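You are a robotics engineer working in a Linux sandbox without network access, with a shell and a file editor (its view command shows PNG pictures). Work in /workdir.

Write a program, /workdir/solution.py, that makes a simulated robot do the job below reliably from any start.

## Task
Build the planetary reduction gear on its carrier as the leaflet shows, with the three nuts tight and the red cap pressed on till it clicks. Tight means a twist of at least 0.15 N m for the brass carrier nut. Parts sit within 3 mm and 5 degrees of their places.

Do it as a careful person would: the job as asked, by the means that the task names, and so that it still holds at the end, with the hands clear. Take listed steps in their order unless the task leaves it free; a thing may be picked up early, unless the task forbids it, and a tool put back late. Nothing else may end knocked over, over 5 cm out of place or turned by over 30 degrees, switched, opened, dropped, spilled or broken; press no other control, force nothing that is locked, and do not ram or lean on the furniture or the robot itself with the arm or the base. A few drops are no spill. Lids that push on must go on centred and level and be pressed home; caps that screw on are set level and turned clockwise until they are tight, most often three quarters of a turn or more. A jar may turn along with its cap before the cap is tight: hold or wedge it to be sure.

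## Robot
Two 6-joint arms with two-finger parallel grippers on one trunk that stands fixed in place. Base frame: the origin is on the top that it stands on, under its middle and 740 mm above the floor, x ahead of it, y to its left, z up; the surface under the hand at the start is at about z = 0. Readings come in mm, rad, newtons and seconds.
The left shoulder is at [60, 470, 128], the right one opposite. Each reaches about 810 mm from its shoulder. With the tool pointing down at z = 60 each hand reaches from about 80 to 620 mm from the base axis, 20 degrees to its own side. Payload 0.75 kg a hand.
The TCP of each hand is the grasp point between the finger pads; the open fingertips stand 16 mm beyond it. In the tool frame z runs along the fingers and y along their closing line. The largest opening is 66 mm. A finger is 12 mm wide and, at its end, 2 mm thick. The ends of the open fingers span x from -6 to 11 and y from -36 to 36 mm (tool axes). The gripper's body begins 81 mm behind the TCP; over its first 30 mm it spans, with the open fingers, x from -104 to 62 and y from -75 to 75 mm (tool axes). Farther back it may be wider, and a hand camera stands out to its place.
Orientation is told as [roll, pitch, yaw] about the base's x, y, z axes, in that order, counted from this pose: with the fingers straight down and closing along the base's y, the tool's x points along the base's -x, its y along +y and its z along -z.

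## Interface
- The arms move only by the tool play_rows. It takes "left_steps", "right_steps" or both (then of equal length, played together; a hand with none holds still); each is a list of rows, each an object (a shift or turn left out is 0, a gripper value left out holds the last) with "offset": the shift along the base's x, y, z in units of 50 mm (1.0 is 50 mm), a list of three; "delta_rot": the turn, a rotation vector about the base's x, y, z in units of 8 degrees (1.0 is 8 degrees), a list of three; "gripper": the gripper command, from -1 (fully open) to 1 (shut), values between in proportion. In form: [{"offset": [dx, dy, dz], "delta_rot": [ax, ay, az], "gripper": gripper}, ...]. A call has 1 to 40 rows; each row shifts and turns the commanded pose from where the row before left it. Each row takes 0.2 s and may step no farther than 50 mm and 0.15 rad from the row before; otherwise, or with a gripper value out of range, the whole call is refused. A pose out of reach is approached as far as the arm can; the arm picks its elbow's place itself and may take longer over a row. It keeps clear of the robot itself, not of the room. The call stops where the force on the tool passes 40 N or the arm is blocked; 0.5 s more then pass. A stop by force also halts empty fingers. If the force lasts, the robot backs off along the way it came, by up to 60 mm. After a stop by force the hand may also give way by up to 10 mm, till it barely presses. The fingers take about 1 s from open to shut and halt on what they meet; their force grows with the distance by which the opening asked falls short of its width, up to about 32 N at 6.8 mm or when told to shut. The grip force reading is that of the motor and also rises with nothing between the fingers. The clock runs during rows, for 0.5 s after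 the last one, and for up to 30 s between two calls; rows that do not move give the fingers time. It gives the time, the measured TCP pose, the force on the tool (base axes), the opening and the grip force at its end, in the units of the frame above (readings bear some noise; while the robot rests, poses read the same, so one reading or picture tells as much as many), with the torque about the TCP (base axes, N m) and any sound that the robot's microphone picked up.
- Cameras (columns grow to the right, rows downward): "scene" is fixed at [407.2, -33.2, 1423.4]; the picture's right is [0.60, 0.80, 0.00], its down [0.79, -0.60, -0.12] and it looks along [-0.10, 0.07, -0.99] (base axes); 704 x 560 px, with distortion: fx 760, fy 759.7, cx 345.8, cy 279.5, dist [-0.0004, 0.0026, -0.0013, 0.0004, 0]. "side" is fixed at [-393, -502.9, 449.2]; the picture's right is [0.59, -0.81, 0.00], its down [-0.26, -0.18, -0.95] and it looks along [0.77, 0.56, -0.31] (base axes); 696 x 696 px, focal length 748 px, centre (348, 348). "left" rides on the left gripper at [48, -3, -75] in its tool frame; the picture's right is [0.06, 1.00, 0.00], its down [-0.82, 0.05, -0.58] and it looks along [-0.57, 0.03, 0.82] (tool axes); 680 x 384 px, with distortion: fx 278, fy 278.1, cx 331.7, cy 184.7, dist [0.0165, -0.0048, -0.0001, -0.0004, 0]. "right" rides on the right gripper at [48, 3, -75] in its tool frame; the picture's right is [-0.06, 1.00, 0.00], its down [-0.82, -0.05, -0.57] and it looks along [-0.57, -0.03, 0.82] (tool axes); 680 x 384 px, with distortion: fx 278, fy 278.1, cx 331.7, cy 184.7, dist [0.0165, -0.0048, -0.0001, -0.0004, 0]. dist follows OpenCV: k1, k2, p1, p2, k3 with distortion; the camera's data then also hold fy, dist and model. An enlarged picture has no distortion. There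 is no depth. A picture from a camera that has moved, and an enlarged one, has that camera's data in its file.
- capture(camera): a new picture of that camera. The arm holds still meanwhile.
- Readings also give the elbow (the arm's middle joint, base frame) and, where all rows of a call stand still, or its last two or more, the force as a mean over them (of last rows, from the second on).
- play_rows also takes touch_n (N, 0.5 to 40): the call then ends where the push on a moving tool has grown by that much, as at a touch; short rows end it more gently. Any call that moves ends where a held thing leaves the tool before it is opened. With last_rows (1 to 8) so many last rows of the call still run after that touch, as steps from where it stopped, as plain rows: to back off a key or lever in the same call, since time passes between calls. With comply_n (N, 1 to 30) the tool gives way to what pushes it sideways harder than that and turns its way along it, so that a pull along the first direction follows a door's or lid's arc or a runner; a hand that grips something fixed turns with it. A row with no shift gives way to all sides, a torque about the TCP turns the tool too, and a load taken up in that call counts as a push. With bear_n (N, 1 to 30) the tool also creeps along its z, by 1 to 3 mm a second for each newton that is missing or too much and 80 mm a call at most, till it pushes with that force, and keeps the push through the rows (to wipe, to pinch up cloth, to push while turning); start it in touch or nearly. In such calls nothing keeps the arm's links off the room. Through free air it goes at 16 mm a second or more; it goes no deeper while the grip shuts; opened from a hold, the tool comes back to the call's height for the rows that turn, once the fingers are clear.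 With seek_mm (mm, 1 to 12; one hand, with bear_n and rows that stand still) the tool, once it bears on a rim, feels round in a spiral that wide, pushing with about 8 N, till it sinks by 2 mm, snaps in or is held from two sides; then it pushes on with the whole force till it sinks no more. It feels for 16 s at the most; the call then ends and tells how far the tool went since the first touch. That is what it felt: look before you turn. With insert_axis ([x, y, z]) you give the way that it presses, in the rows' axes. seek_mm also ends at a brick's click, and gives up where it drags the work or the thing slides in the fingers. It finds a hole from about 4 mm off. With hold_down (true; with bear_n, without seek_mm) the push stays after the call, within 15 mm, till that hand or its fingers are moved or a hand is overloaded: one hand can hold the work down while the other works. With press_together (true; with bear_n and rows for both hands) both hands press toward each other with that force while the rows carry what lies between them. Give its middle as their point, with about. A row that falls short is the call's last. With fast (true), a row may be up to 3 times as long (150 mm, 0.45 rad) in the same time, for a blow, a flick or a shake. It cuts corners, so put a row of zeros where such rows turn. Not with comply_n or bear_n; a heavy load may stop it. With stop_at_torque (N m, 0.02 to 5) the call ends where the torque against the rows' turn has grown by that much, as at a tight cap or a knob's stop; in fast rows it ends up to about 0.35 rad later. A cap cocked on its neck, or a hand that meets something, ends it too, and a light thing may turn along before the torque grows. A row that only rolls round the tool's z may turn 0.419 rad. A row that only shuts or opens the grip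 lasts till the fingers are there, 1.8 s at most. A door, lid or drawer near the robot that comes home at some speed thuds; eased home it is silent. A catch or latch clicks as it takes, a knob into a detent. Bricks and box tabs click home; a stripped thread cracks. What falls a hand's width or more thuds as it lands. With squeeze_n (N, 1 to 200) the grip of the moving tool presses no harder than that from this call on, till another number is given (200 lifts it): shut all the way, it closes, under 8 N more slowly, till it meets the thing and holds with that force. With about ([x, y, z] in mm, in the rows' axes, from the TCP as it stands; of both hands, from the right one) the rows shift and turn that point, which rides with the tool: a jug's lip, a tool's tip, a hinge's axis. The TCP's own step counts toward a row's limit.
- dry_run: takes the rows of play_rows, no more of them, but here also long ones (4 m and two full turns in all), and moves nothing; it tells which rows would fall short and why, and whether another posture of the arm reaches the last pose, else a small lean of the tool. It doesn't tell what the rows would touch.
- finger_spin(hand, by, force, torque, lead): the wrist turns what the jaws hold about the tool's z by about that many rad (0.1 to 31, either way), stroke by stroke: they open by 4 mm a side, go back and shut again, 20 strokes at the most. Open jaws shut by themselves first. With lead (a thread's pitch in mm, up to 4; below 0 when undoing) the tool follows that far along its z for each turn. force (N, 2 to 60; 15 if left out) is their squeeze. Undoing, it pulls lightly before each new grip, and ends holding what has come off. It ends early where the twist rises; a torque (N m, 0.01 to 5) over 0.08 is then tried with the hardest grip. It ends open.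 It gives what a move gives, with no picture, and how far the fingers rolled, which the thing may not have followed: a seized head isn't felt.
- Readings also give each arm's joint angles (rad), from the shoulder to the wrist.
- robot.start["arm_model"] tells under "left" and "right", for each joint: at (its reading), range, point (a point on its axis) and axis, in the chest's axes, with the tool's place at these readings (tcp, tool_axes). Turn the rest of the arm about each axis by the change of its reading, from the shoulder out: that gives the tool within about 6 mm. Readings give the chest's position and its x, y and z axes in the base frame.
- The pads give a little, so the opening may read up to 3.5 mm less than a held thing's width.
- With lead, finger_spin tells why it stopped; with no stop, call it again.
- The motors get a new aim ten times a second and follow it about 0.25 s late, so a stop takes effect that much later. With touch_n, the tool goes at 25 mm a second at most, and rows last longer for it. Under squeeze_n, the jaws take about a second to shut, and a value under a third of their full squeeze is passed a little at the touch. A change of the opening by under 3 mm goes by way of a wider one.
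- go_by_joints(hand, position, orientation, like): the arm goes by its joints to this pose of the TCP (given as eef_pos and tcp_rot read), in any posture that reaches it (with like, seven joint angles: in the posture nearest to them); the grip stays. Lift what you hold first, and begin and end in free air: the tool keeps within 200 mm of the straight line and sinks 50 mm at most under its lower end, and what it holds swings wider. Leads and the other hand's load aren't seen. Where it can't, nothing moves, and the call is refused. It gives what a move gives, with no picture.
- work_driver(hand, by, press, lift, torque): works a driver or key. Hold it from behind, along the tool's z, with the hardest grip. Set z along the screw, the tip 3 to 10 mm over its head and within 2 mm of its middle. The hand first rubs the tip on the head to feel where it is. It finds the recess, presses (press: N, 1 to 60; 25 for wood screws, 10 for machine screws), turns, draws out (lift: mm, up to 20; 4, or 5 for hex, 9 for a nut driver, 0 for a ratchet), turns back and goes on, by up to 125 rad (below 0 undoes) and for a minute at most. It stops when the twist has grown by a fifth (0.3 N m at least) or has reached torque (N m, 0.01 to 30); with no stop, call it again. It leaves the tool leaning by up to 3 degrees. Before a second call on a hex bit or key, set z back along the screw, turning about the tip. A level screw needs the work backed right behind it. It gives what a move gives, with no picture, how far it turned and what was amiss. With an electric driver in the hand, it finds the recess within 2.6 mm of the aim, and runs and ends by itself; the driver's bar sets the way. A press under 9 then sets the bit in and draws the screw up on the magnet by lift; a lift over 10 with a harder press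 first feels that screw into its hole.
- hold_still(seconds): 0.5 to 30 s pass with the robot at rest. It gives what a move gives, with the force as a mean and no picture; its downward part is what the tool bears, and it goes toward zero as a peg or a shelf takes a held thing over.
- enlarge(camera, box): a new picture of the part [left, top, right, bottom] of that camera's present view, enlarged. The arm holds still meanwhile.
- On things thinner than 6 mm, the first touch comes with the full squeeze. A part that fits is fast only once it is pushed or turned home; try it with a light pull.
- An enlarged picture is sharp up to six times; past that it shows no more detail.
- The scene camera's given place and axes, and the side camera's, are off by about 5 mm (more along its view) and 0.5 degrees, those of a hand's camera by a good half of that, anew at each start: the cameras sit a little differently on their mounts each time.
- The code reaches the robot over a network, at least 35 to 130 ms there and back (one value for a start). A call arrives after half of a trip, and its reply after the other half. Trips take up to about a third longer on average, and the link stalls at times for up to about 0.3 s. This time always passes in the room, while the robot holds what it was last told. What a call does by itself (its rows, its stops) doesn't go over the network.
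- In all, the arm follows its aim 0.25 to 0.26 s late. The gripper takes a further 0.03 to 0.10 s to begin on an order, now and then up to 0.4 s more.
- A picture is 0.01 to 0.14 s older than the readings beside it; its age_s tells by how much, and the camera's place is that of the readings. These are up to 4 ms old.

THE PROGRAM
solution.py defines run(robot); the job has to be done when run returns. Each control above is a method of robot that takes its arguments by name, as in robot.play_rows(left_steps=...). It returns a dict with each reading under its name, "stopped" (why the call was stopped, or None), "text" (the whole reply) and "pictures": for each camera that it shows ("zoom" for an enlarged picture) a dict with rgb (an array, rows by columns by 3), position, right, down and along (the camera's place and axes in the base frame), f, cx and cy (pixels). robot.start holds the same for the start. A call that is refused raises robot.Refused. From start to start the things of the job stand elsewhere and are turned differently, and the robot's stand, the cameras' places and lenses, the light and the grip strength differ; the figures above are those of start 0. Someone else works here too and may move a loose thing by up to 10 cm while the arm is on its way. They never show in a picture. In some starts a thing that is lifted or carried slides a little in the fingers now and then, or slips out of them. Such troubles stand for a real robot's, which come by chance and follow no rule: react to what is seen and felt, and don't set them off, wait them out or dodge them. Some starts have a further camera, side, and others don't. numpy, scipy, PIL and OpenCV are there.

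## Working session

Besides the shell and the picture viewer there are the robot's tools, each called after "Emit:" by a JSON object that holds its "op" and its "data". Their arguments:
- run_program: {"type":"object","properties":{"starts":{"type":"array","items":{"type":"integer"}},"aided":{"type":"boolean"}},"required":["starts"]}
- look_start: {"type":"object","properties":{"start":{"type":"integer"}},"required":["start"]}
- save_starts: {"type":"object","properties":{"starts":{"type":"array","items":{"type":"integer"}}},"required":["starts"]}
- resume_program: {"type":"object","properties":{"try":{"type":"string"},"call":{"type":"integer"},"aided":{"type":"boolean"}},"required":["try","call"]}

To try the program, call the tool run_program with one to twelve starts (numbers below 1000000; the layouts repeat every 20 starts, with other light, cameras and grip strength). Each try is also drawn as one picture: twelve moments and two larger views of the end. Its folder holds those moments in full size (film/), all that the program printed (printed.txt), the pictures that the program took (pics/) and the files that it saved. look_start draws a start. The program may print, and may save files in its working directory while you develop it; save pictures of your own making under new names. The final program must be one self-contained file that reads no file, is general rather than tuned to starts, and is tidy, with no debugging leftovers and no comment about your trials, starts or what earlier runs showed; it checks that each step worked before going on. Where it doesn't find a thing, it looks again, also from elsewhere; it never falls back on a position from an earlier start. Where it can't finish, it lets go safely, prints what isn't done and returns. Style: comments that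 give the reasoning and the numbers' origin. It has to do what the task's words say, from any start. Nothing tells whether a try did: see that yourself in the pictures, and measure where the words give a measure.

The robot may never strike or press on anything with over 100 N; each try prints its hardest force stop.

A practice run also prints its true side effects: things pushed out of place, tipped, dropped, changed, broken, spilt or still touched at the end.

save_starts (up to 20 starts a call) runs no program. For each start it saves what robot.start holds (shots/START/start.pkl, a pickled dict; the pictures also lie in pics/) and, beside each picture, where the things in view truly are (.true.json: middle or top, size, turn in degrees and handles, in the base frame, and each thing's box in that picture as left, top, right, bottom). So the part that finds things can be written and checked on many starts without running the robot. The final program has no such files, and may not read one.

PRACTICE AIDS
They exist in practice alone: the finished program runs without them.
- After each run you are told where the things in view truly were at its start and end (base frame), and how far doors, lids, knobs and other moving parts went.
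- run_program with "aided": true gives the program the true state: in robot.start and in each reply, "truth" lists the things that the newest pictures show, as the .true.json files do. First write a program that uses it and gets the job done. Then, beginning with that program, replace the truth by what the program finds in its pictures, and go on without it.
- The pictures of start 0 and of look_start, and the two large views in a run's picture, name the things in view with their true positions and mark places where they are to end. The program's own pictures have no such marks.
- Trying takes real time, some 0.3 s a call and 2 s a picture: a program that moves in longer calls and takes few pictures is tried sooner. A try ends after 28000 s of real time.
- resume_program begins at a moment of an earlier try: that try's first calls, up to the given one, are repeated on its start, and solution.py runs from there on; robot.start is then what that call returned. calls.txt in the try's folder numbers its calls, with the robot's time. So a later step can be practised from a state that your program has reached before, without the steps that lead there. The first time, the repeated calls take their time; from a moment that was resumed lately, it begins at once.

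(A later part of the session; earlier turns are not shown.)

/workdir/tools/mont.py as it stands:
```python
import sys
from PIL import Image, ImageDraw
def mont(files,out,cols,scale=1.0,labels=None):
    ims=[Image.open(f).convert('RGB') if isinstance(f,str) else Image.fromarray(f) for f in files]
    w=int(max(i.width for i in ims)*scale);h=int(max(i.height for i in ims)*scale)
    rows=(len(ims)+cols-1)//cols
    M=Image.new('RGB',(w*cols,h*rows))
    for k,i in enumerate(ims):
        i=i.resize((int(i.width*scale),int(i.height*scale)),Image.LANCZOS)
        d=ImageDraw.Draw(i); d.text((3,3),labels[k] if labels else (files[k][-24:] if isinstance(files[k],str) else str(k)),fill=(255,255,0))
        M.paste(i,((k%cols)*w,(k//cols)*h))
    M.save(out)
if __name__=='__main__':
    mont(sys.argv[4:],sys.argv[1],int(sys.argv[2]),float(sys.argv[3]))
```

View /workdir/view/m1.png

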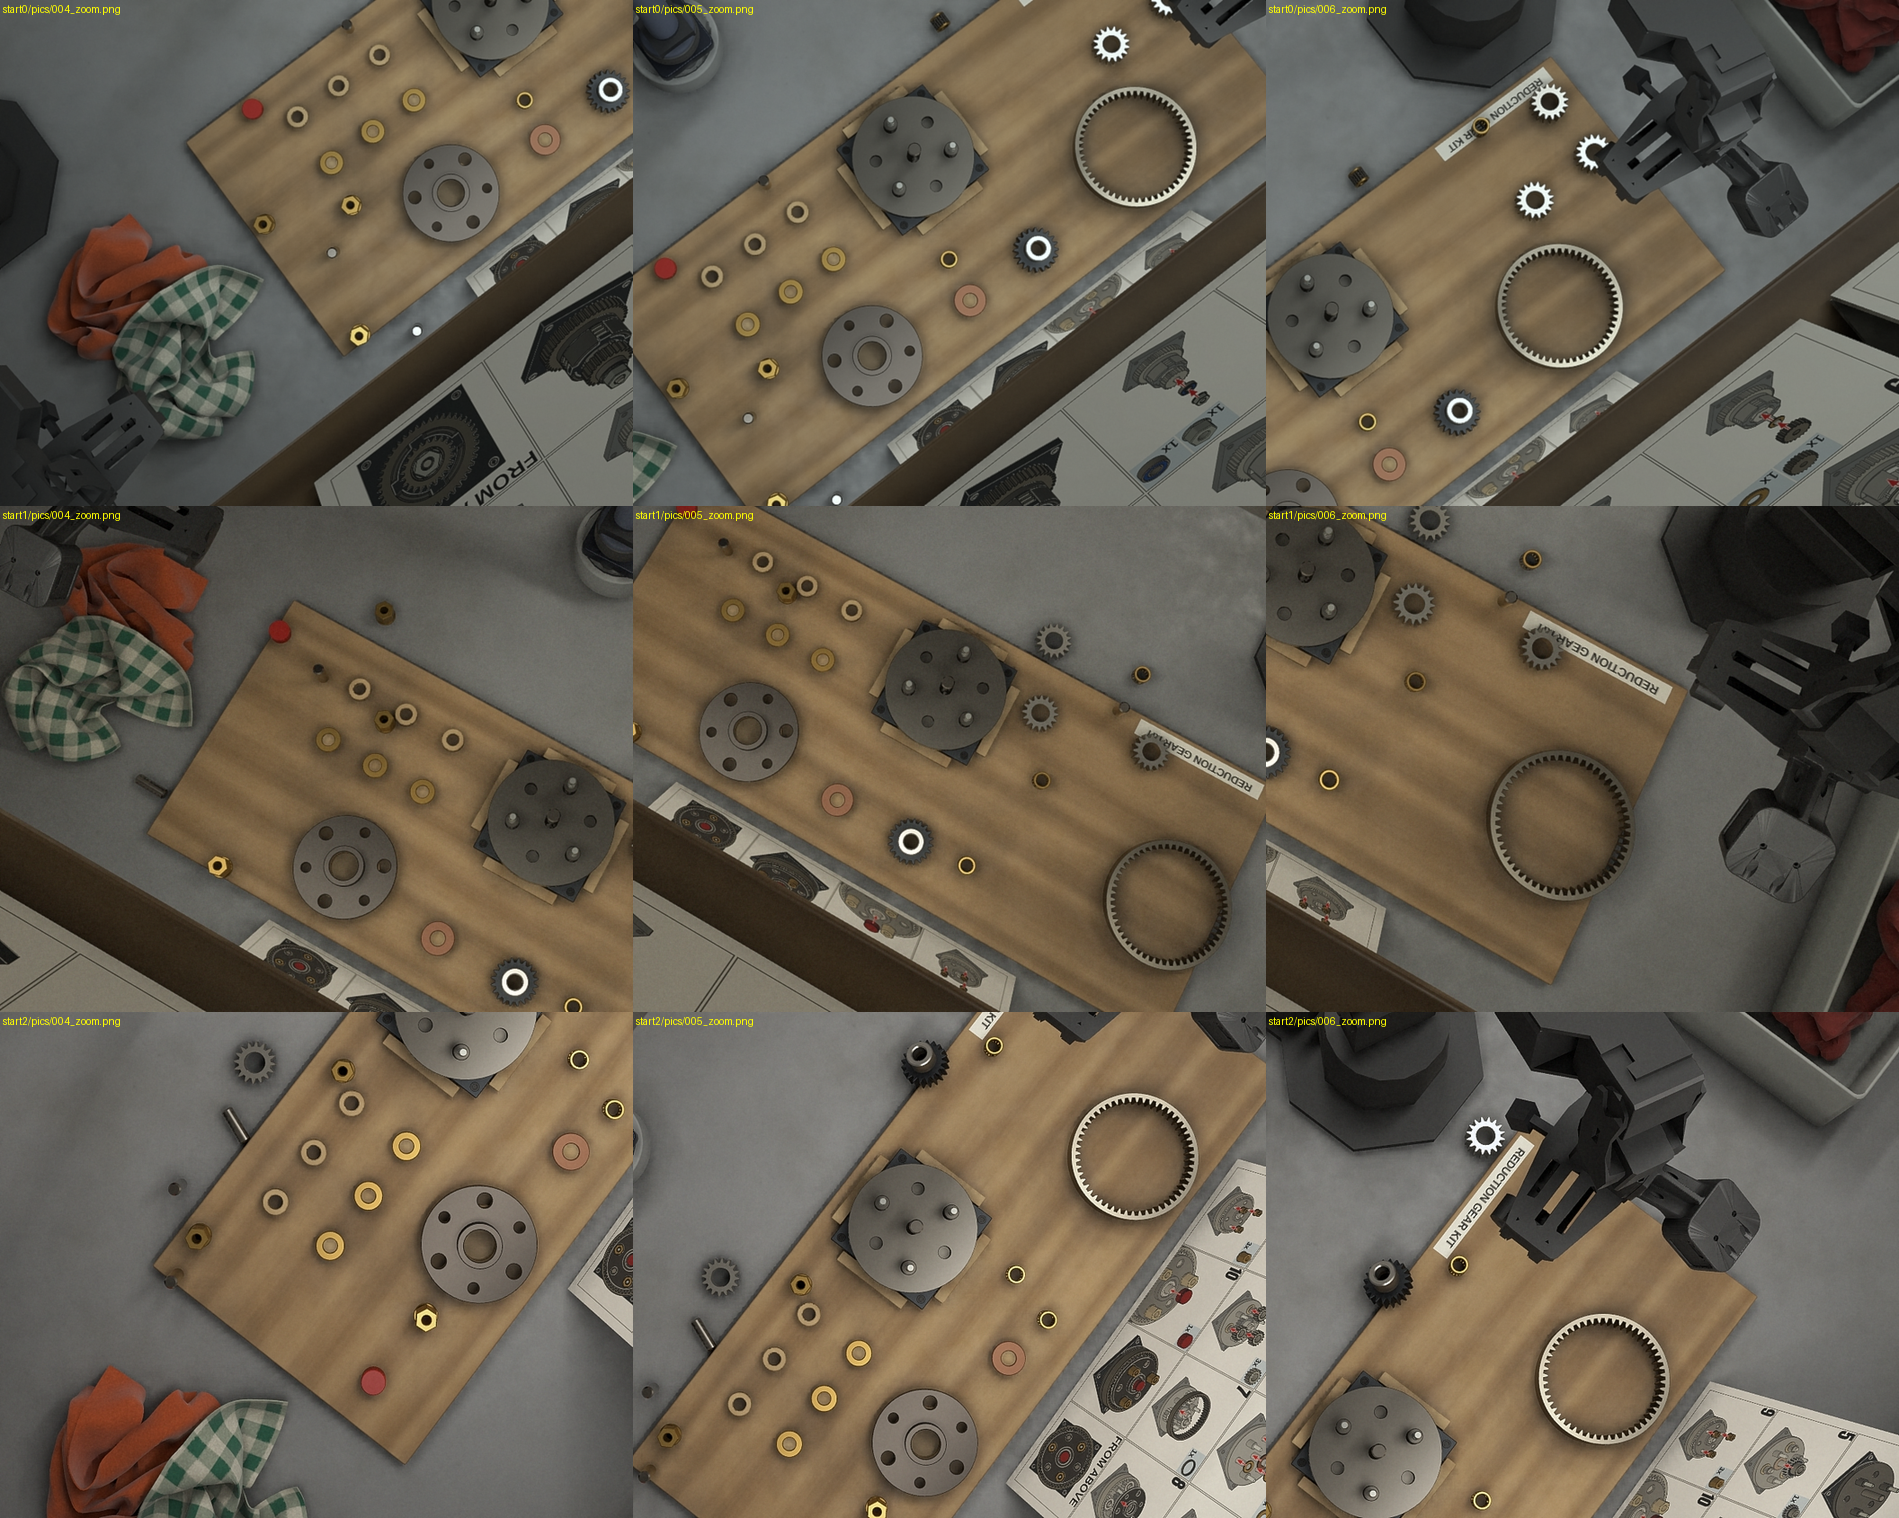

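```bash
cd /workdir
cat > solution.py <<'E'
import numpy as np, time, pickle
from scipy.spatial.transform import Rotation as Ro
LOG=[]
def run(robot):
    s=robot.start
    def rec(tag,r,**k):
        d={a:b for a,b in r.items() if a not in('pictures','text')}; d['tag']=tag; d.update(k)
        if r.get('pictures'): d['pic']={c:{a:b for a,b in p.items() if a!='rgb'} for c,p in r['pictures'].items()}
        LOG.append(d); pickle.dump(LOG,open('log.pkl','wb'))
    rec('start',s)
    cmd={'p':np.array(s['left_eef_pos'],float),'R':Ro.from_euler('xyz',s['left_tcp_rot'])}
    def go(p,R=None,tag='',wait=0,step=30):
        R=cmd['R'] if R is None else R
        d=np.array(p)-cmd['p']; w=(R*cmd['R'].inv()).as_rotvec()
        n=int(max(1,np.ceil(np.linalg.norm(d)/step),np.ceil(np.linalg.norm(w)/0.14)))
        rows=[{'offset':list(d/n/50),'delta_rot':list(w/n/np.radians(8))}]*n+[{'offset':[0,0,0]}]*wait
        r=robot.play_rows(left_steps=rows); cmd['p']=np.array(p,float); cmd['R']=R
        rec(tag,r,cp=cmd['p'].copy(),cR=R.as_matrix()); return r
    def pic(tag,box=None):
        r=robot.capture(camera='left') if box is None else robot.enlarge(camera='left',box=box)
        rec(tag,r)
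    R=Ro.from_euler('z',-1.0)
    P=np.array([250,80,130.])
    go([250,80,230],R); pic('hi')
    go(P,R,wait=2); pic('lo')
    robot.enlarge(camera='scene',box=[265,260,385,370])
    box=[170,20,490,260]
    for ax in (0,1,2):
        e=np.eye(3)[ax]
        for sg,n in((1,8),(-1,12),(1,8)):
            for k in range(n):
                go(cmd['p']+sg*e*1.5,tag=f'ax{ax}')
                if k%4==3: pic(f'ax{ax}',box)
        go(P,tag='back')
E
```

```text
(no output)
```

Emit:
{"op": "run_program", "data": {"starts": [4,24]}}

```text
start 4: the program ran to its end; ended at 73 s after 113 calls; force stops 0; side effects: none; picture: runs/004_start4/film.png
truly, at the start (base frame, mm): planet pin middle [362.0, -235.0, 30.0], turned -45.0 degrees; brass planet washer middle [295.0, -55.0, 23.0], turned -90.0 degrees; needle roller cage middle [288.0, 310.0, 20.0], turned 88.0 degrees; planet gear middle [158.0, 215.0, 14.0], turned -123.0 degrees; planet pin middle [355.0, -270.0, 30.0], turned 84.0 degrees; brass planet washer middle [295.0, -113.0, 23.0], turned -90.0 degrees; needle roller cage middle [328.0, 388.0, 20.0], turned 63.0 degrees; planet gear middle [163.0, 310.0, 15.0], turned 110.0 degrees; planet pin middle [512.0, -171.0, 18.0], turned 167.0 degrees; brass planet washer middle [295.0, -171.0, 23.0], turned -90.0 degrees; needle roller cage middle [403.0, 345.0, 20.0], turned 33.0 degrees; planet gear middle [239.0, 198.0, 20.0], turned -20.0 degrees; copper thrust ring middle [420.0, 35.0, 23.0], turned -90.0 degrees; sun gear middle [420.0, 125.0, 29.0], turned -90.0 degrees; annulus gear middle [401.0, 236.0, 22.0], turned 96.0 degrees; carrier cover middle [403.0, -85.0, 30.0], turned -90.0 degrees
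truly, at the end (base frame, mm): planet pin middle [362.0, -235.0, 30.0], turned -45.0 degrees; brass planet washer middle [295.0, -55.0, 23.0], turned -90.0 degrees; needle roller cage middle [288.0, 310.0, 20.0], turned 88.0 degrees; planet gear middle [158.0, 215.0, 14.0], turned -123.0 degrees; planet pin middle [355.0, -270.0, 30.0], turned 84.0 degrees; brass planet washer middle [295.0, -113.0, 23.0], turned -90.0 degrees; needle roller cage middle [328.0, 388.0, 20.0], turned 63.0 degrees; planet gear middle [163.0, 310.0, 15.0], turned 110.0 degrees; planet pin middle [512.0, -171.0, 18.0], turned 167.0 degrees; brass planet washer middle [295.0, -171.0, 23.0], turned -90.0 degrees; needle roller cage middle [403.0, 345.0, 20.0], turned 33.0 degrees; planet gear middle [239.0, 198.0, 20.0], turned -20.0 degrees; copper thrust ring middle [420.0, 35.0, 23.0], turned -90.0 degrees; sun gear middle [420.0, 125.0, 29.0], turned -90.0 degrees; annulus gear middle [401.0, 236.0, 22.0], turned 96.0 degrees; carrier cover middle [403.0, -85.0, 30.0], turned -90.0 degrees

start 24: the program ran to its end; ended at 76 s after 113 calls; force stops 0; side effects: none; picture: runs/004_start24/film.png
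truly, at the start (base frame, mm): planet pin middle [362.0, -235.0, 30.0], turned -45.0 degrees; brass planet washer middle [295.0, -55.0, 23.0], turned -90.0 degrees; needle roller cage middle [288.0, 310.0, 20.0], turned 89.0 degrees; planet gear middle [157.0, 215.0, 14.0], turned -123.0 degrees; planet pin middle [355.0, -270.0, 30.0], turned 84.0 degrees; brass planet washer middle [295.0, -113.0, 23.0], turned -90.0 degrees; needle roller cage middle [328.0, 388.0, 20.0], turned 63.0 degrees; planet gear middle [163.0, 310.0, 15.0], turned 110.0 degrees; planet pin middle [512.0, -171.0, 18.0], turned 167.0 degrees; brass planet washer middle [295.0, -171.0, 23.0], turned -90.0 degrees; needle roller cage middle [403.0, 345.0, 20.0], turned 33.0 degrees; planet gear middle [239.0, 198.0, 20.0], turned -20.0 degrees; copper thrust ring middle [420.0, 35.0, 23.0], turned -90.0 degrees; sun gear middle [420.0, 125.0, 29.0], turned -90.0 degrees; annulus gear middle [401.0, 236.0, 22.0], turned 96.0 degrees; carrier cover middle [403.0, -85.0, 30.0], turned -90.0 degrees
truly, at the end (base frame, mm): planet pin middle [362.0, -235.0, 30.0], turned -45.0 degrees; brass planet washer middle [295.0, -55.0, 23.0], turned -90.0 degrees; needle roller cage middle [288.0, 310.0, 20.0], turned 89.0 degrees; planet gear middle [157.0, 215.0, 14.0], turned -123.0 degrees; planet pin middle [355.0, -270.0, 30.0], turned 84.0 degrees; brass planet washer middle [295.0, -113.0, 23.0], turned -90.0 degrees; needle roller cage middle [328.0, 388.0, 20.0], turned 63.0 degrees; planet gear middle [163.0, 310.0, 15.0], turned 110.0 degrees; planet pin middle [512.0, -171.0, 18.0], turned 167.0 degrees; brass planet washer middle [295.0, -171.0, 23.0], turned -90.0 degrees; needle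 roller cage middle [403.0, 345.0, 20.0], turned 33.0 degrees; planet gear middle [239.0, 198.0, 20.0], turned -20.0 degrees; copper thrust ring middle [420.0, 35.0, 23.0], turned -90.0 degrees; sun gear middle [420.0, 125.0, 29.0], turned -90.0 degrees; annulus gear middle [401.0, 236.0, 22.0], turned 96.0 degrees; carrier cover middle [403.0, -85.0, 30.0], turned -90.0 degrees
```

```bash
cd /workdir; ls runs/004_start4/pics | head -20; python3 - <<'E'
import pickle,numpy as np
from scipy.spatial.transform import Rotation as Ro
np.set_printoptions(precision=1,suppress=True,linewidth=200)
L=pickle.load(open('runs/004_start4/log.pkl','rb'))
for d in L[:62]:
    if 'cp' in d: print(d['tag'],d['clock'],d['cp'],np.array(d['left_eef_pos'])-d['cp'],np.degrees((Ro.from_euler('xyz',d['left_tcp_rot'])*Ro.from_matrix(d['cR']).inv()).as_rotvec()),np.round(np.array(d['left_joint angles'])[[0,1,3,4,5,6]]*1000).astype(int),d['left_contact_force'])
E
```

```text
000_left.json
000_left.png
000_right.json
000_right.png
000_scene.json
000_scene.png
000_side.json
000_side.png
002_left.json
002_left.png
005_left.json
005_left.png
006_zoom.json
006_zoom.png
011_zoom.json
011_zoom.png
017_zoom.json
017_zoom.png
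022_zoom.json
022_zoom.png
 3.4 [250.  80. 230.] [ 0.   2.8 -3.1] [0.2 0.2 0.3] [1114  255 1237    2 1655  119] [-3.2, 5.5, -3.7]
 5.2 [250.  80. 130.] [0.9 1.7 2.1] [-0.4 -0.1  0.3] [1114  278 1524    2 1335  119] [1.1, 0.2, 2.2]
ax0 6.1 [251.5  80.  130. ] [-0.8  1.8  1.4] [-0.3 -0.1  0.2] [1114  279 1524    2 1335  117] [-0.4, 0.9, 1.0]
ax0 6.9 [253.  80. 130.] [-2.1  1.7 -0.8] [-0.1  0.1  0.1] [1114  284 1524    2 1335  113] [-2.6, 2.9, -0.3]
ax0 7.7 [254.5  80.  130. ] [-3.6  1.7 -1.2] [ 0.   0.2 -0.1] [1114  284 1524    2 1335  112] [-2.6, 4.4, -0.9]
ax0 8.4 [256.  80. 130.] [-3.   2.8 -2.2] [0.2 0.1 0. ] [1108  286 1524    2 1335  106] [-3.0, 4.2, -1.5]
ax0 9.3 [257.5  80.  130. ] [-3.9  2.5 -2.2] [0.2 0.2 0. ] [1107  290 1522    2 1337  105] [-4.2, 5.7, -1.1]
ax0 10.0 [259.  80. 130.] [-3.5  2.8 -2.6] [0.2 0.2 0. ] [1103  291 1518    2 1337  101] [-3.6, 6.2, -1.4]
ax0 10.8 [260.5  80.  130. ] [-4.4  2.7 -1.8] [0.2 0.2 0. ] [1101  291 1515    2 1340   99] [-2.9, 6.4, -1.2]
ax0 11.6 [262.  80. 130.] [-3.6  2.3 -2.5] [0.2 0.2 0. ] [1098  297 1510    2 1340   96] [-3.8, 6.0, -0.7]
ax0 12.4 [260.5  80.  130. ] [-2.1  2.4 -2.5] [0.2 0.2 0. ] [1098  298 1510    2 1342   96] [-2.4, 5.1, -0.8]
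ax0 13.2 [259.  80. 130.] [-0.6  2.3 -2.4] [0.2 0.2 0. ] [1098  298 1510    2 1342   96] [-1.3, 1.8, 0.2]
ax0 13.9 [257.5  80.  130. ] [ 1.1  2.  -2.5] [0.1 0.2 0. ] [1098  298 1510    2 1339   96] [2.0, -1.5, 1.2]
ax0 14.7 [256.  80. 130.] [ 1.8  1.8 -2.5] [ 0.1  0.2 -0.1] [1100  298 1510    2 1339   96] [0.7, -2.5, 0.6]
ax0 15.5 [254.5  80.  130. ] [ 2.2  1.3 -3. ] [ 0.2  0.2 -0.1] [1101  298 1510    2 1339   98] [2.3, -4.3, 0.9]
ax0 16.3 [253.  80. 130.] [ 2.   1.3 -3.6] [ 0.3  0.2 -0.1] [1105  297 1513    2 1339  101] [2.6, -4.7, 0.6]
ax0 17.1 [251.5  80.  130. ] [ 2.1  1.  -4.1] [ 0.4  0.3 -0.1] [1108  297 1515    2 1339  106] [3.1, -5.0, 1.4]
ax0 17.8 [250.  80. 130.] [ 2.   0.8 -5.1] [ 0.4  0.3 -0.1] [1112  297 1518    2 1335  108] [3.9, -4.7, 0.4]
ax0 18.6 [248.5  80.  130. ] [ 1.9  1.5 -6.7] [ 0.6  0.4 -0.1] [1115  297 1525    2 1333  112] [3.8, -6.4, -0.3]
ax0 19.4 [247.  80. 130.] [ 1.9  1.  -6.4] [ 0.6  0.4 -0.2] [1119  295 1525    2 1333  113] [3.8, -6.2, 0.4]
ax0 20.2 [245.5  80.  130. ] [ 1.6  1.7 -6.2] [ 0.7  0.4 -0.2] [1121  291 1531    2 1333  117] [3.8, -6.6, 0.4]
ax0 21.0 [244.  80. 130.] [ 1.4  1.4 -7.1] [ 0.7  0.4 -0.2] [1126  291 1536    2 1330  120] [3.7, -7.1, 1.1]
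ax0 21.8 [245.5  80.  130. ] [-0.2  1.4 -7.1] [ 0.7  0.4 -0.2] [1126  290 1536    2 1330  120] [3.1, -5.0, -0.2]
ax0 22.6 [247.  80. 130.] [-1.7  1.5 -7. ] [ 0.7  0.4 -0.2] [1126  290 1536    2 1330  120] [0.6, -1.9, -0.8]
ax0 23.3 [248.5  80.  130. ] [-3.   1.5 -7. ] [ 0.7  0.4 -0.2] [1124  290 1536    2 1330  120] [1.4, -2.4, -1.4]
ax0 24.1 [250.  80. 130.] [-3.5  2.3 -6.8] [ 0.7  0.4 -0.1] [1122  290 1536    2 1330  119] [-0.9, 1.1, -2.8]
ax0 24.9 [251.5  80.  130. ] [-3.4  2.7 -6. ] [ 0.7  0.4 -0.1] [1119  290 1532    2 1333  115] [-1.6, 3.1, -1.1]
ax0 25.7 [253.  80. 130.] [-3.4  3.  -5.4] [0.6 0.4 0. ] [1114  290 1531    2 1333  112] [-2.4, 4.0, -2.0]
ax0 26.4 [254.5  80.  130. ] [-3.3  3.3 -5.2] [0.5 0.3 0. ] [1112  290 1529    2 1333  108] [-3.3, 2.8, -2.6]
ax0 27.2 [256.  80. 130.] [-3.7  2.4 -3.6] [0.3 0.2 0. ] [1110  290 1524    2 1335  108] [-3.4, 5.3, -1.0]
back 28.1 [250.  80. 130.] [ 1.9  1.9 -3.6] [ 0.2  0.2 -0.1] [1112  290 1524    2 1335  108] [1.8, -2.4, 1.4]
ax1 28.8 [250.   81.5 130. ] [ 1.2  1.3 -4.9] [ 0.4  0.3 -0.1] [1112  290 1529    2 1332  108] [3.1, -5.2, 1.4]
ax1 29.6 [250.  83. 130.] [ 0.5  1.1 -6.9] [ 0.7  0.4 -0.1] [1112  290 1536    2 1330  108] [3.9, -6.5, -0.7]
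ax1 30.3 [250.   84.5 130. ] [ 0.2  0.  -7. ] [ 0.7  0.4 -0.1] [1112  288 1539    2 1330  108] [3.1, -6.7, 0.6]
ax1 31.1 [250.  86. 130.] [-0.4 -0.1 -6.9] [ 0.7  0.4 -0.1] [1112  283 1546    2 1326  108] [3.3, -6.7, -0.3]
ax1 31.9 [250.   87.5 130. ] [-1.3  0.1 -6.4] [ 0.6  0.4 -0.1] [1112  276 1553    2 1325  108] [3.4, -6.6, -0.5]
ax1 32.7 [250.  89. 130.] [-1.4 -0.9 -6.9] [ 0.6  0.4 -0.1] [1112  276 1557    2 1323  108] [3.4, -6.5, 0.4]
ax1 33.5 [250.   90.5 130. ] [-1.7 -0.6 -6.7] [0.6 0.4 0. ] [1110  269 1566    2 1319  108] [2.5, -6.7, 0.2]
ax1 34.2 [250.  92. 130.] [-2.  -0.3 -6.6] [0.6 0.4 0. ] [1108  264 1573    2 1318  106] [3.6, -6.7, -0.2]
ax1 35.1 [250.   90.5 130. ] [-2.   1.3 -6.6] [0.6 0.4 0. ] [1108  264 1574    2 1318  106] [1.4, -3.6, -0.7]
ax1 35.8 [250.  89. 130.] [-2.2  3.2 -6.5] [0.8 0.5 0. ] [1108  264 1574    2 1319  106] [-1.9, 2.6, -2.5]
ax1 36.6 [250.   87.5 130. ] [-1.7  3.6 -5.2] [ 0.5  0.3 -0.1] [1108  264 1569    2 1321  106] [-1.8, 4.3, -1.3]
ax1 37.4 [250.  86. 130.] [-1.1  4.  -3.7] [0.3 0.2 0. ] [1108  264 1564    2 1321  106] [-1.6, 4.6, -0.7]
ax1 38.2 [250.   84.5 130. ] [-0.4  4.4 -1.9] [0.1 0.2 0. ] [1108  264 1557    2 1325  106] [-2.9, 6.2, -1.5]
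ax1 39.0 [250.  83. 130.] [ 0.2  4.7 -2.1] [0.1 0.2 0. ] [1108  269 1550    2 1326  106] [-3.5, 6.5, -1.2]
ax1 39.7 [250.   81.5 130. ] [ 0.8  4.3 -2.4] [0.2 0.3 0. ] [1108  276 1541    2 1330  106] [-3.3, 6.3, -1.0]
ax1 40.5 [250.  80. 130.] [ 0.2  5.4 -2.8] [ 0.2  0.2 -0.1] [1112  278 1541    2 1330  108] [-3.4, 6.2, -2.2]
ax1 41.3 [250.   78.5 130. ] [-0.2  4.8 -2.3] [ 0.2  0.2 -0.1] [1114  281 1532    2 1333  110] [-1.0, 5.9, -2.1]
```

```bash
cd /workdir; python3 tools/mont.py view/m1.png 2 1.4 runs/004_start4/pics/{002_left,005_left,006_zoom,011_zoom}.png runs/004_start24/pics/{005_left,011_zoom}.png
```

```text
Traceback (most recent call last):
  File "/workdir/tools/mont.py", line 14, in <module>
    mont(sys.argv[4:],sys.argv[1],int(sys.argv[2]),float(sys.argv[3]))
    ~~~~^^^^^^^^^^^^^^^^^^^^^^^^^^^^^^^^^^^^^^^^^^^^^^^^^^^^^^^^^^^^^^
  File "/workdir/tools/mont.py", line 4, in mont
    ims=[Image.open(f).convert('RGB') if isinstance(f,str) else Image.fromarray(f) for f in files]
         ~~~~~~~~~~^^^
FileNotFoundError: [Errno 2] No such file or directory: 'runs/004_start24/pics/005_left.png'
```

View /workdir/view/m1.png

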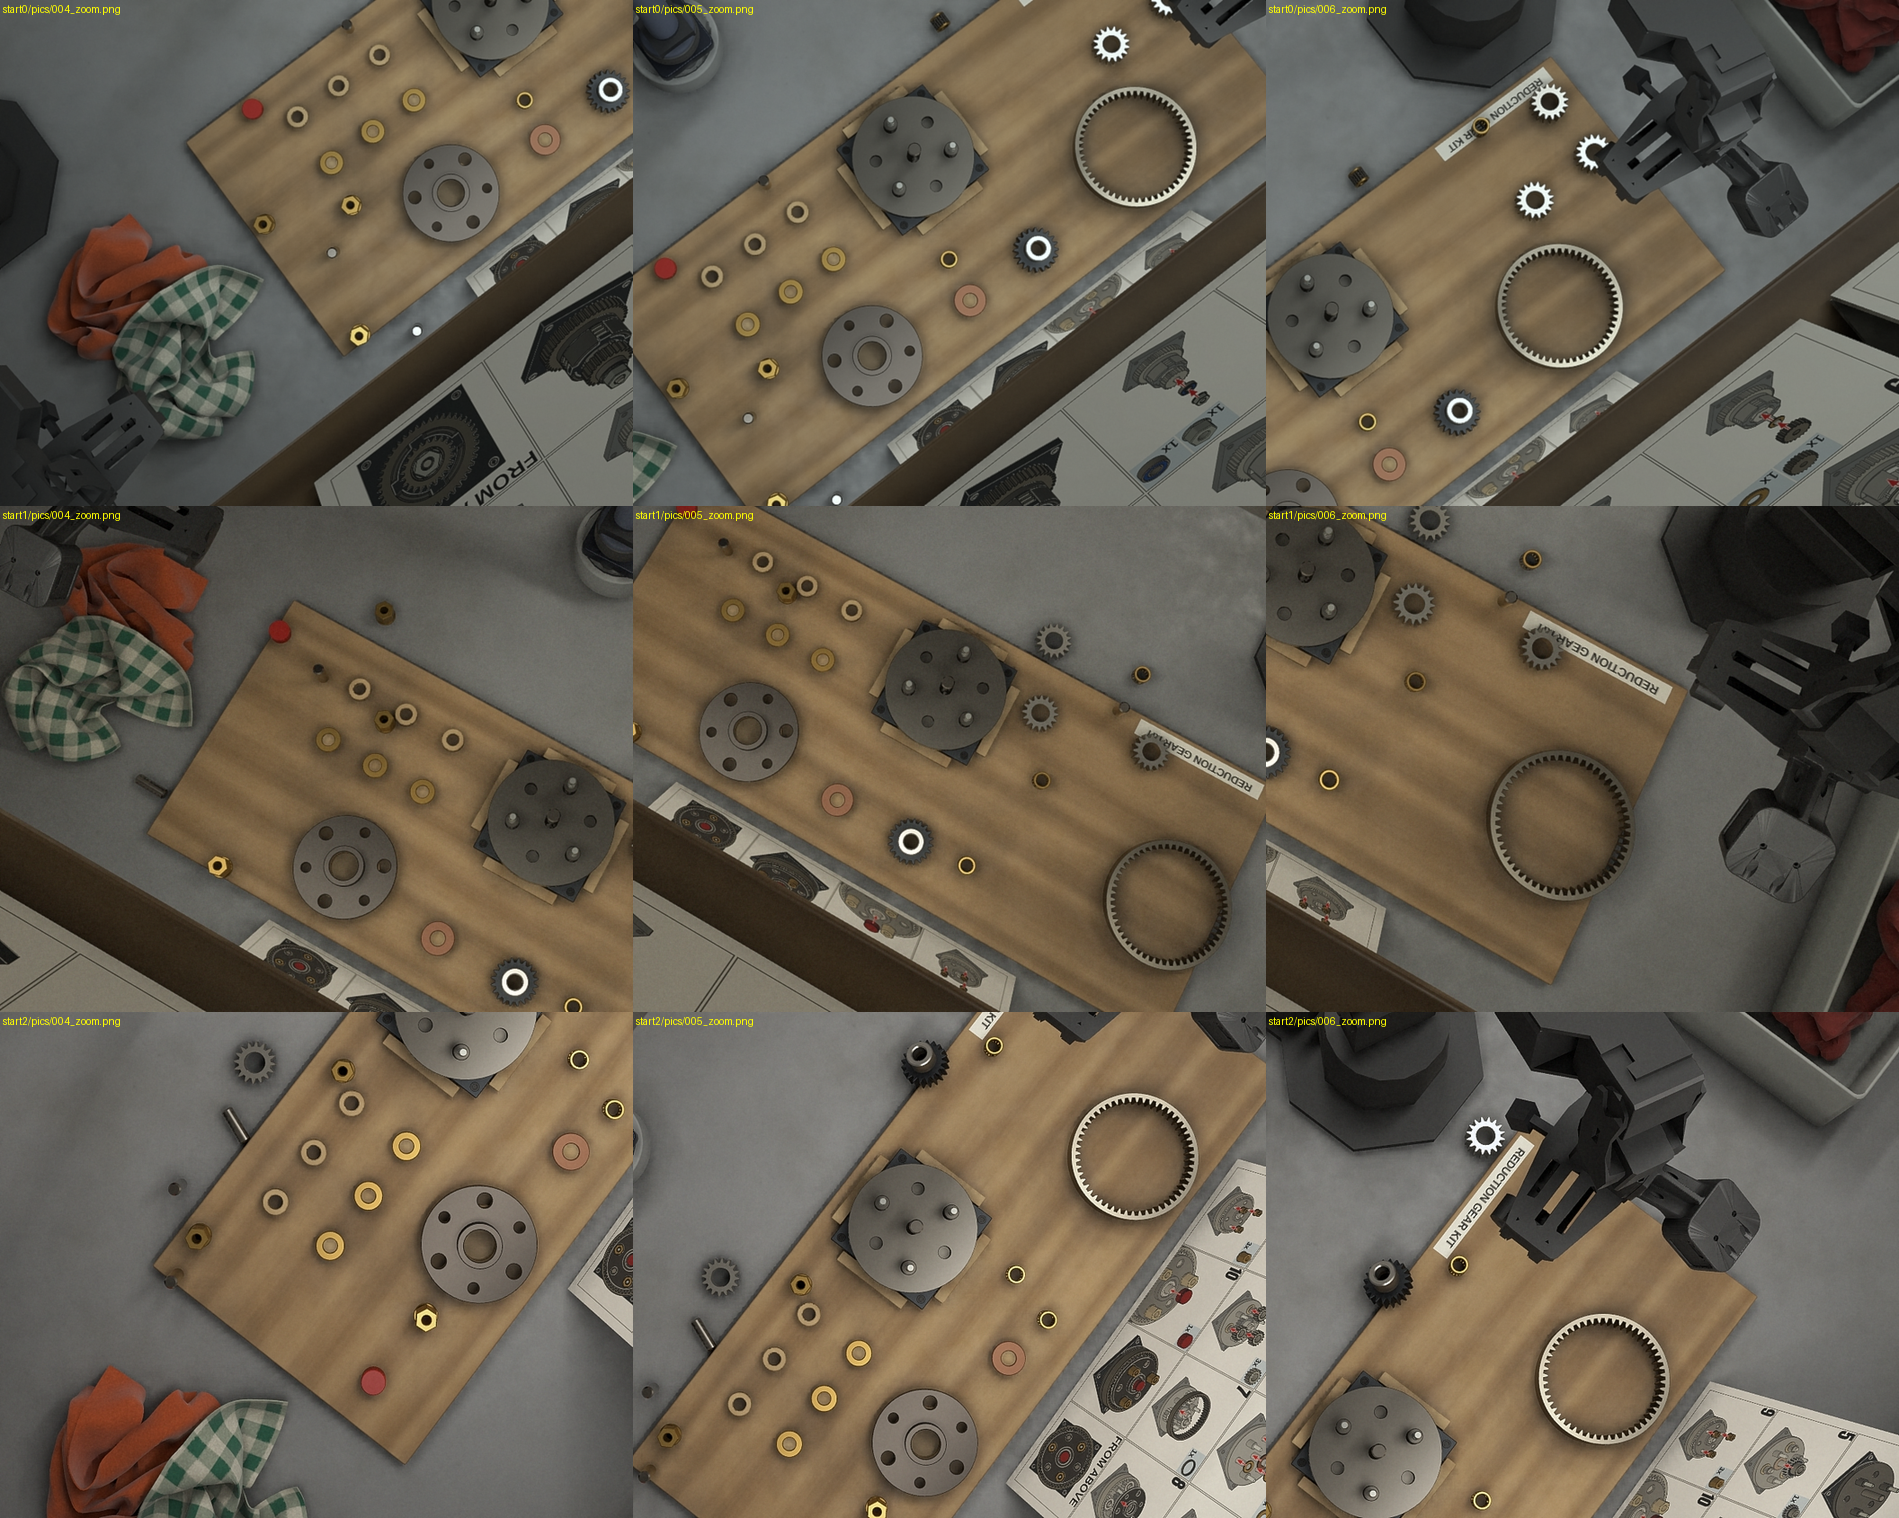

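```bash
cd /workdir; ls runs/004_start24/pics | tr '\n' ' '; ls runs/004_start4/pics | grep png| tr '\n' ' '; python3 tools/mont.py view/a.png 2 1.2 runs/004_start4/pics/{002_left,005_left,006_zoom,011_zoom}.png
```

```text
000_left.json 000_left.png 000_right.json 000_right.png 000_scene.json 000_scene.png 000_side.json 000_side.png 002_left.json 002_left.png 004_left.json 004_left.png 005_zoom.json 005_zoom.png 011_zoom.json 011_zoom.png 017_zoom.json 017_zoom.png 022_zoom.json 022_zoom.png 028_zoom.json 028_zoom.png 033_zoom.json 033_zoom.png 039_zoom.json 039_zoom.png 045_zoom.json 045_zoom.png 051_zoom.json 051_zoom.png 057_zoom.json 057_zoom.png 062_zoom.json 062_zoom.png 068_zoom.json 068_zoom.png 074_zoom.json 074_zoom.png 079_zoom.json 079_zoom.png 085_zoom.json 085_zoom.png 091_zoom.json 091_zoom.png 097_zoom.json 097_zoom.png 103_zoom.json 103_zoom.png 108_zoom.json 108_zoom.png 114_zoom.json 114_zoom.png 119_zoom.json 119_zoom.png 125_zoom.json 125_zoom.png 000_left.png 000_right.png 000_scene.png 000_side.png 002_left.png 005_left.png 006_zoom.png 011_zoom.png 017_zoom.png 022_zoom.png 028_zoom.png 033_zoom.png 039_zoom.png 045_zoom.png 051_zoom.png 057_zoom.png 062_zoom.png 068_zoom.png 074_zoom.png 079_zoom.png 085_zoom.png 091_zoom.png 097_zoom.png 103_zoom.png 108_zoom.png 114_zoom.png 119_zoom.png 125_zoom.png 
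```

View /workdir/view/a.png

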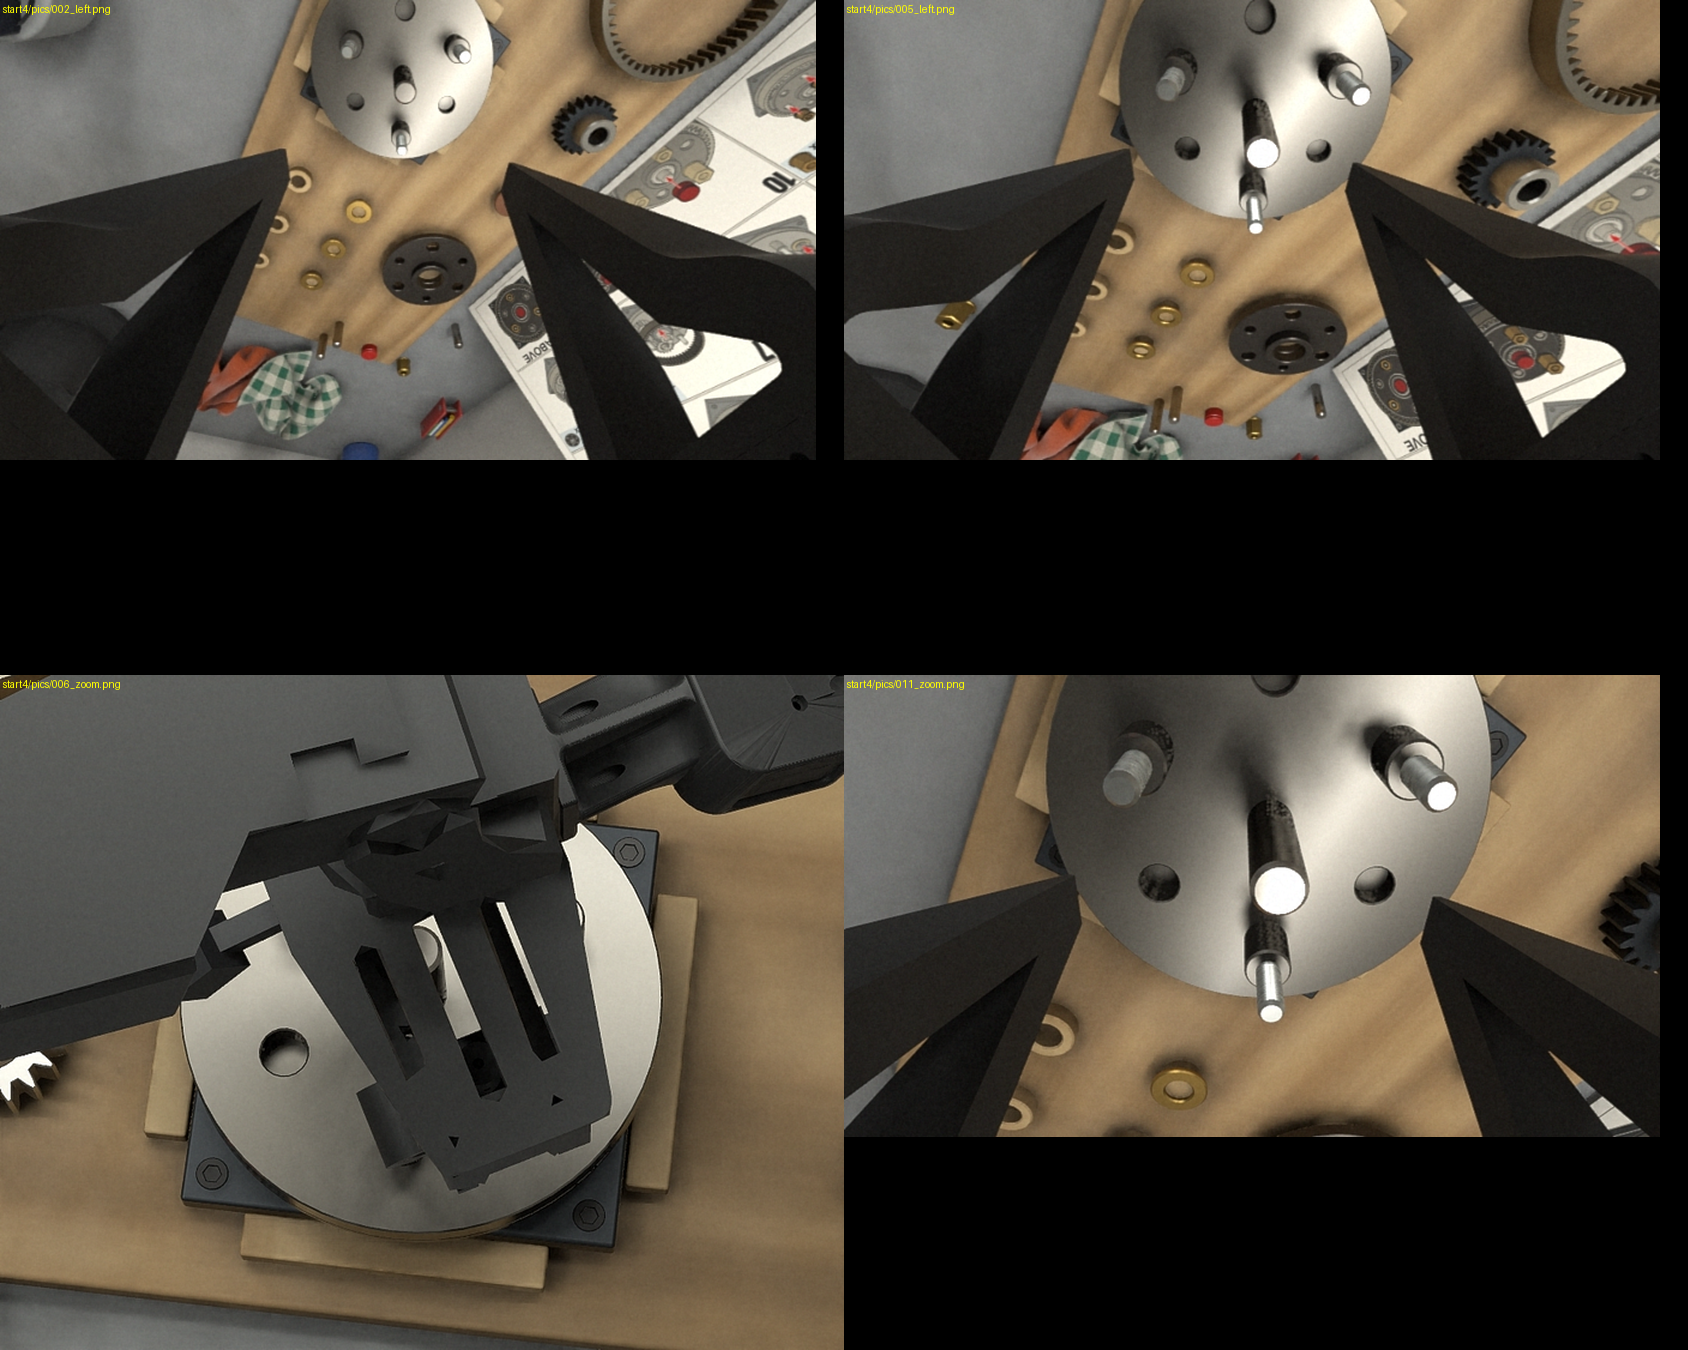

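```bash
cd /workdir; cat > tools/kin.py <<'E'
import numpy as np
from scipy.spatial.transform import Rotation as Ro
J=[0,1,3,4,5,6]
R0=np.diag([-1.,1,-1])
def rv(w): return Ro.from_rotvec(w).as_matrix()
class Kin:
    def __init__(s,start,side):
        m=start['arm_model'][side]; c=np.array(start['chest position'])
        s.q0=np.array(m['at'])[J]; s.pt=np.array(m['point'])[J]+c; a=np.array(m['axis'])[J]; s.ax=a/np.linalg.norm(a,axis=1)[:,None]
        s.p0=np.array(m['tcp'])+c; s.R0=Ro.from_matrix(np.array(m['tool_axes']).T).as_matrix()
    def fk(s,q):
        R=np.eye(3);t=np.zeros(3);A=[];P=[]
        for i in range(6):
            A.append(R@s.ax[i]);P.append(R@s.pt[i]+t)
            Q=rv(s.ax[i]*(q[i]-s.q0[i])); t=t+R@(s.pt[i]-Q@s.pt[i]); R=R@Q
        p=R@s.p0+t; A=np.array(A);P=np.array(P)
        return p,R@s.R0,np.vstack([np.cross(A,p-P).T,A.T])
    def ik(s,p,R,q):
        q=np.array(q,float)
        for k in range(30):
            a,B,Jm=s.fk(q); e=np.r_[p-a,Ro.from_matrix(R@B.T).as_rotvec()]
            d=np.linalg.solve(Jm,e); q+=d*min(1,0.3/max(abs(d).max(),1e-9))
            if abs(d).max()<1e-7:break
        return q
E
python3 - <<'E'
import pickle,numpy as np,sys
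sys.path.insert(0,'tools')
from kin import *
np.set_printoptions(precision=1,suppress=True,linewidth=200)
for run in ('4','24'):
    L=pickle.load(open(f'runs/004_start{run}/log.pkl','rb'))
    K=Kin(L[0],'left')
    out=[]
    for d in L:
        if 'cp' in d:
            qm=np.array(d['left_joint angles'])[J]
            qc=K.ik(d['cp'],d['cR']@R0,qm)
            qr=K.ik(np.array(d['left_eef_pos']),Ro.from_euler('xyz',d['left_tcp_rot']).as_matrix()@R0,qm)
            out.append(np.r_[qc,qm,qr])
    out=np.array(out)*1000
    print(np.unique(out[:,6]),np.unique(out[:,7]),np.unique(out[:,8]))
    print('ik(read)-qm std',(out[:,12:]-out[:,6:12]).std(0),(out[:,12:]-out[:,6:12]).mean(0))
    print('min',(out[2:,6:12]-out[2:,:6]).min(0),'max',(out[2:,6:12]-out[2:,:6]).max(0))
    np.save(f'view/q{run}.npy',out)
import cv2
img=np.full((700,1500,3),255,np.uint8)
for r,run in enumerate(('4','24')):
    out=np.load(f'view/q{run}.npy')[1:]
    for c,j in enumerate((0,1,2,4,5)):
        x=out[:,j];y=out[:,6+j];m=x.mean()
        P=np.c_[150+300*c+(x-m)*3.2,175+350*r-(y-m)*3.2]
        cv2.line(img,(300*c,325+350*r),(300*c+300,25+350*r),(200,200,200))
        cv2.polylines(img,[P.astype(np.int32)],False,(200,0,0))
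        for p in P: cv2.circle(img,(int(p[0]),int(p[1])),2,(0,0,200))
cv2.imwrite('view/a.png',img)
E
```

```text
[1098. 1100. 1101. 1103. 1105. 1107. 1108. 1110. 1112. 1114. 1115. 1117. 1119. 1121. 1122. 1124. 1126.] [255. 264. 269. 276. 278. 279. 281. 283. 284. 286. 288. 290. 291. 293. 295. 297. 298.] [1237. 1508. 1510. 1513. 1515. 1517. 1518. 1522. 1524. 1525. 1527. 1529. 1531. 1532. 1534. 1536. 1539. 1541. 1543. 1546. 1550. 1553. 1557. 1564. 1566. 1569. 1573. 1574.]
ik(read)-qm std [0.7 0.8 1.  0.6 0.9 0.9] [ 0.3  0.6 -1.1 -0.5  0.5  0.3]
min [ -8.2 -12.    2.4   1.9 -11.2 -10. ] max [ 5.6 14.8 26.   1.9  0.2  4.5]
[1086. 1087. 1091. 1093. 1094. 1096. 1100. 1101. 1103. 1105. 1107. 1108. 1110. 1112. 1114. 1115.] [260. 264. 265. 267. 271. 272. 274. 276. 278. 279. 281. 283. 284. 286. 288. 290. 291.] [1201. 1494. 1497. 1501. 1503. 1504. 1506. 1508. 1510. 1511. 1513. 1515. 1517. 1518. 1520. 1522. 1524. 1525. 1527. 1529. 1531. 1536. 1538. 1545. 1548. 1552. 1555. 1559. 1564.]
ik(read)-qm std [0.7 0.7 1.1 0.8 1.  0.9] [-0.5  0.6  0.1 -0.1 -0.7 -0.7]
min [-17.1 -16.4  -9.5  22.9  10.9 -25.3] max [-2.8  9.8 15.  22.9 21.5 -9. ]
```

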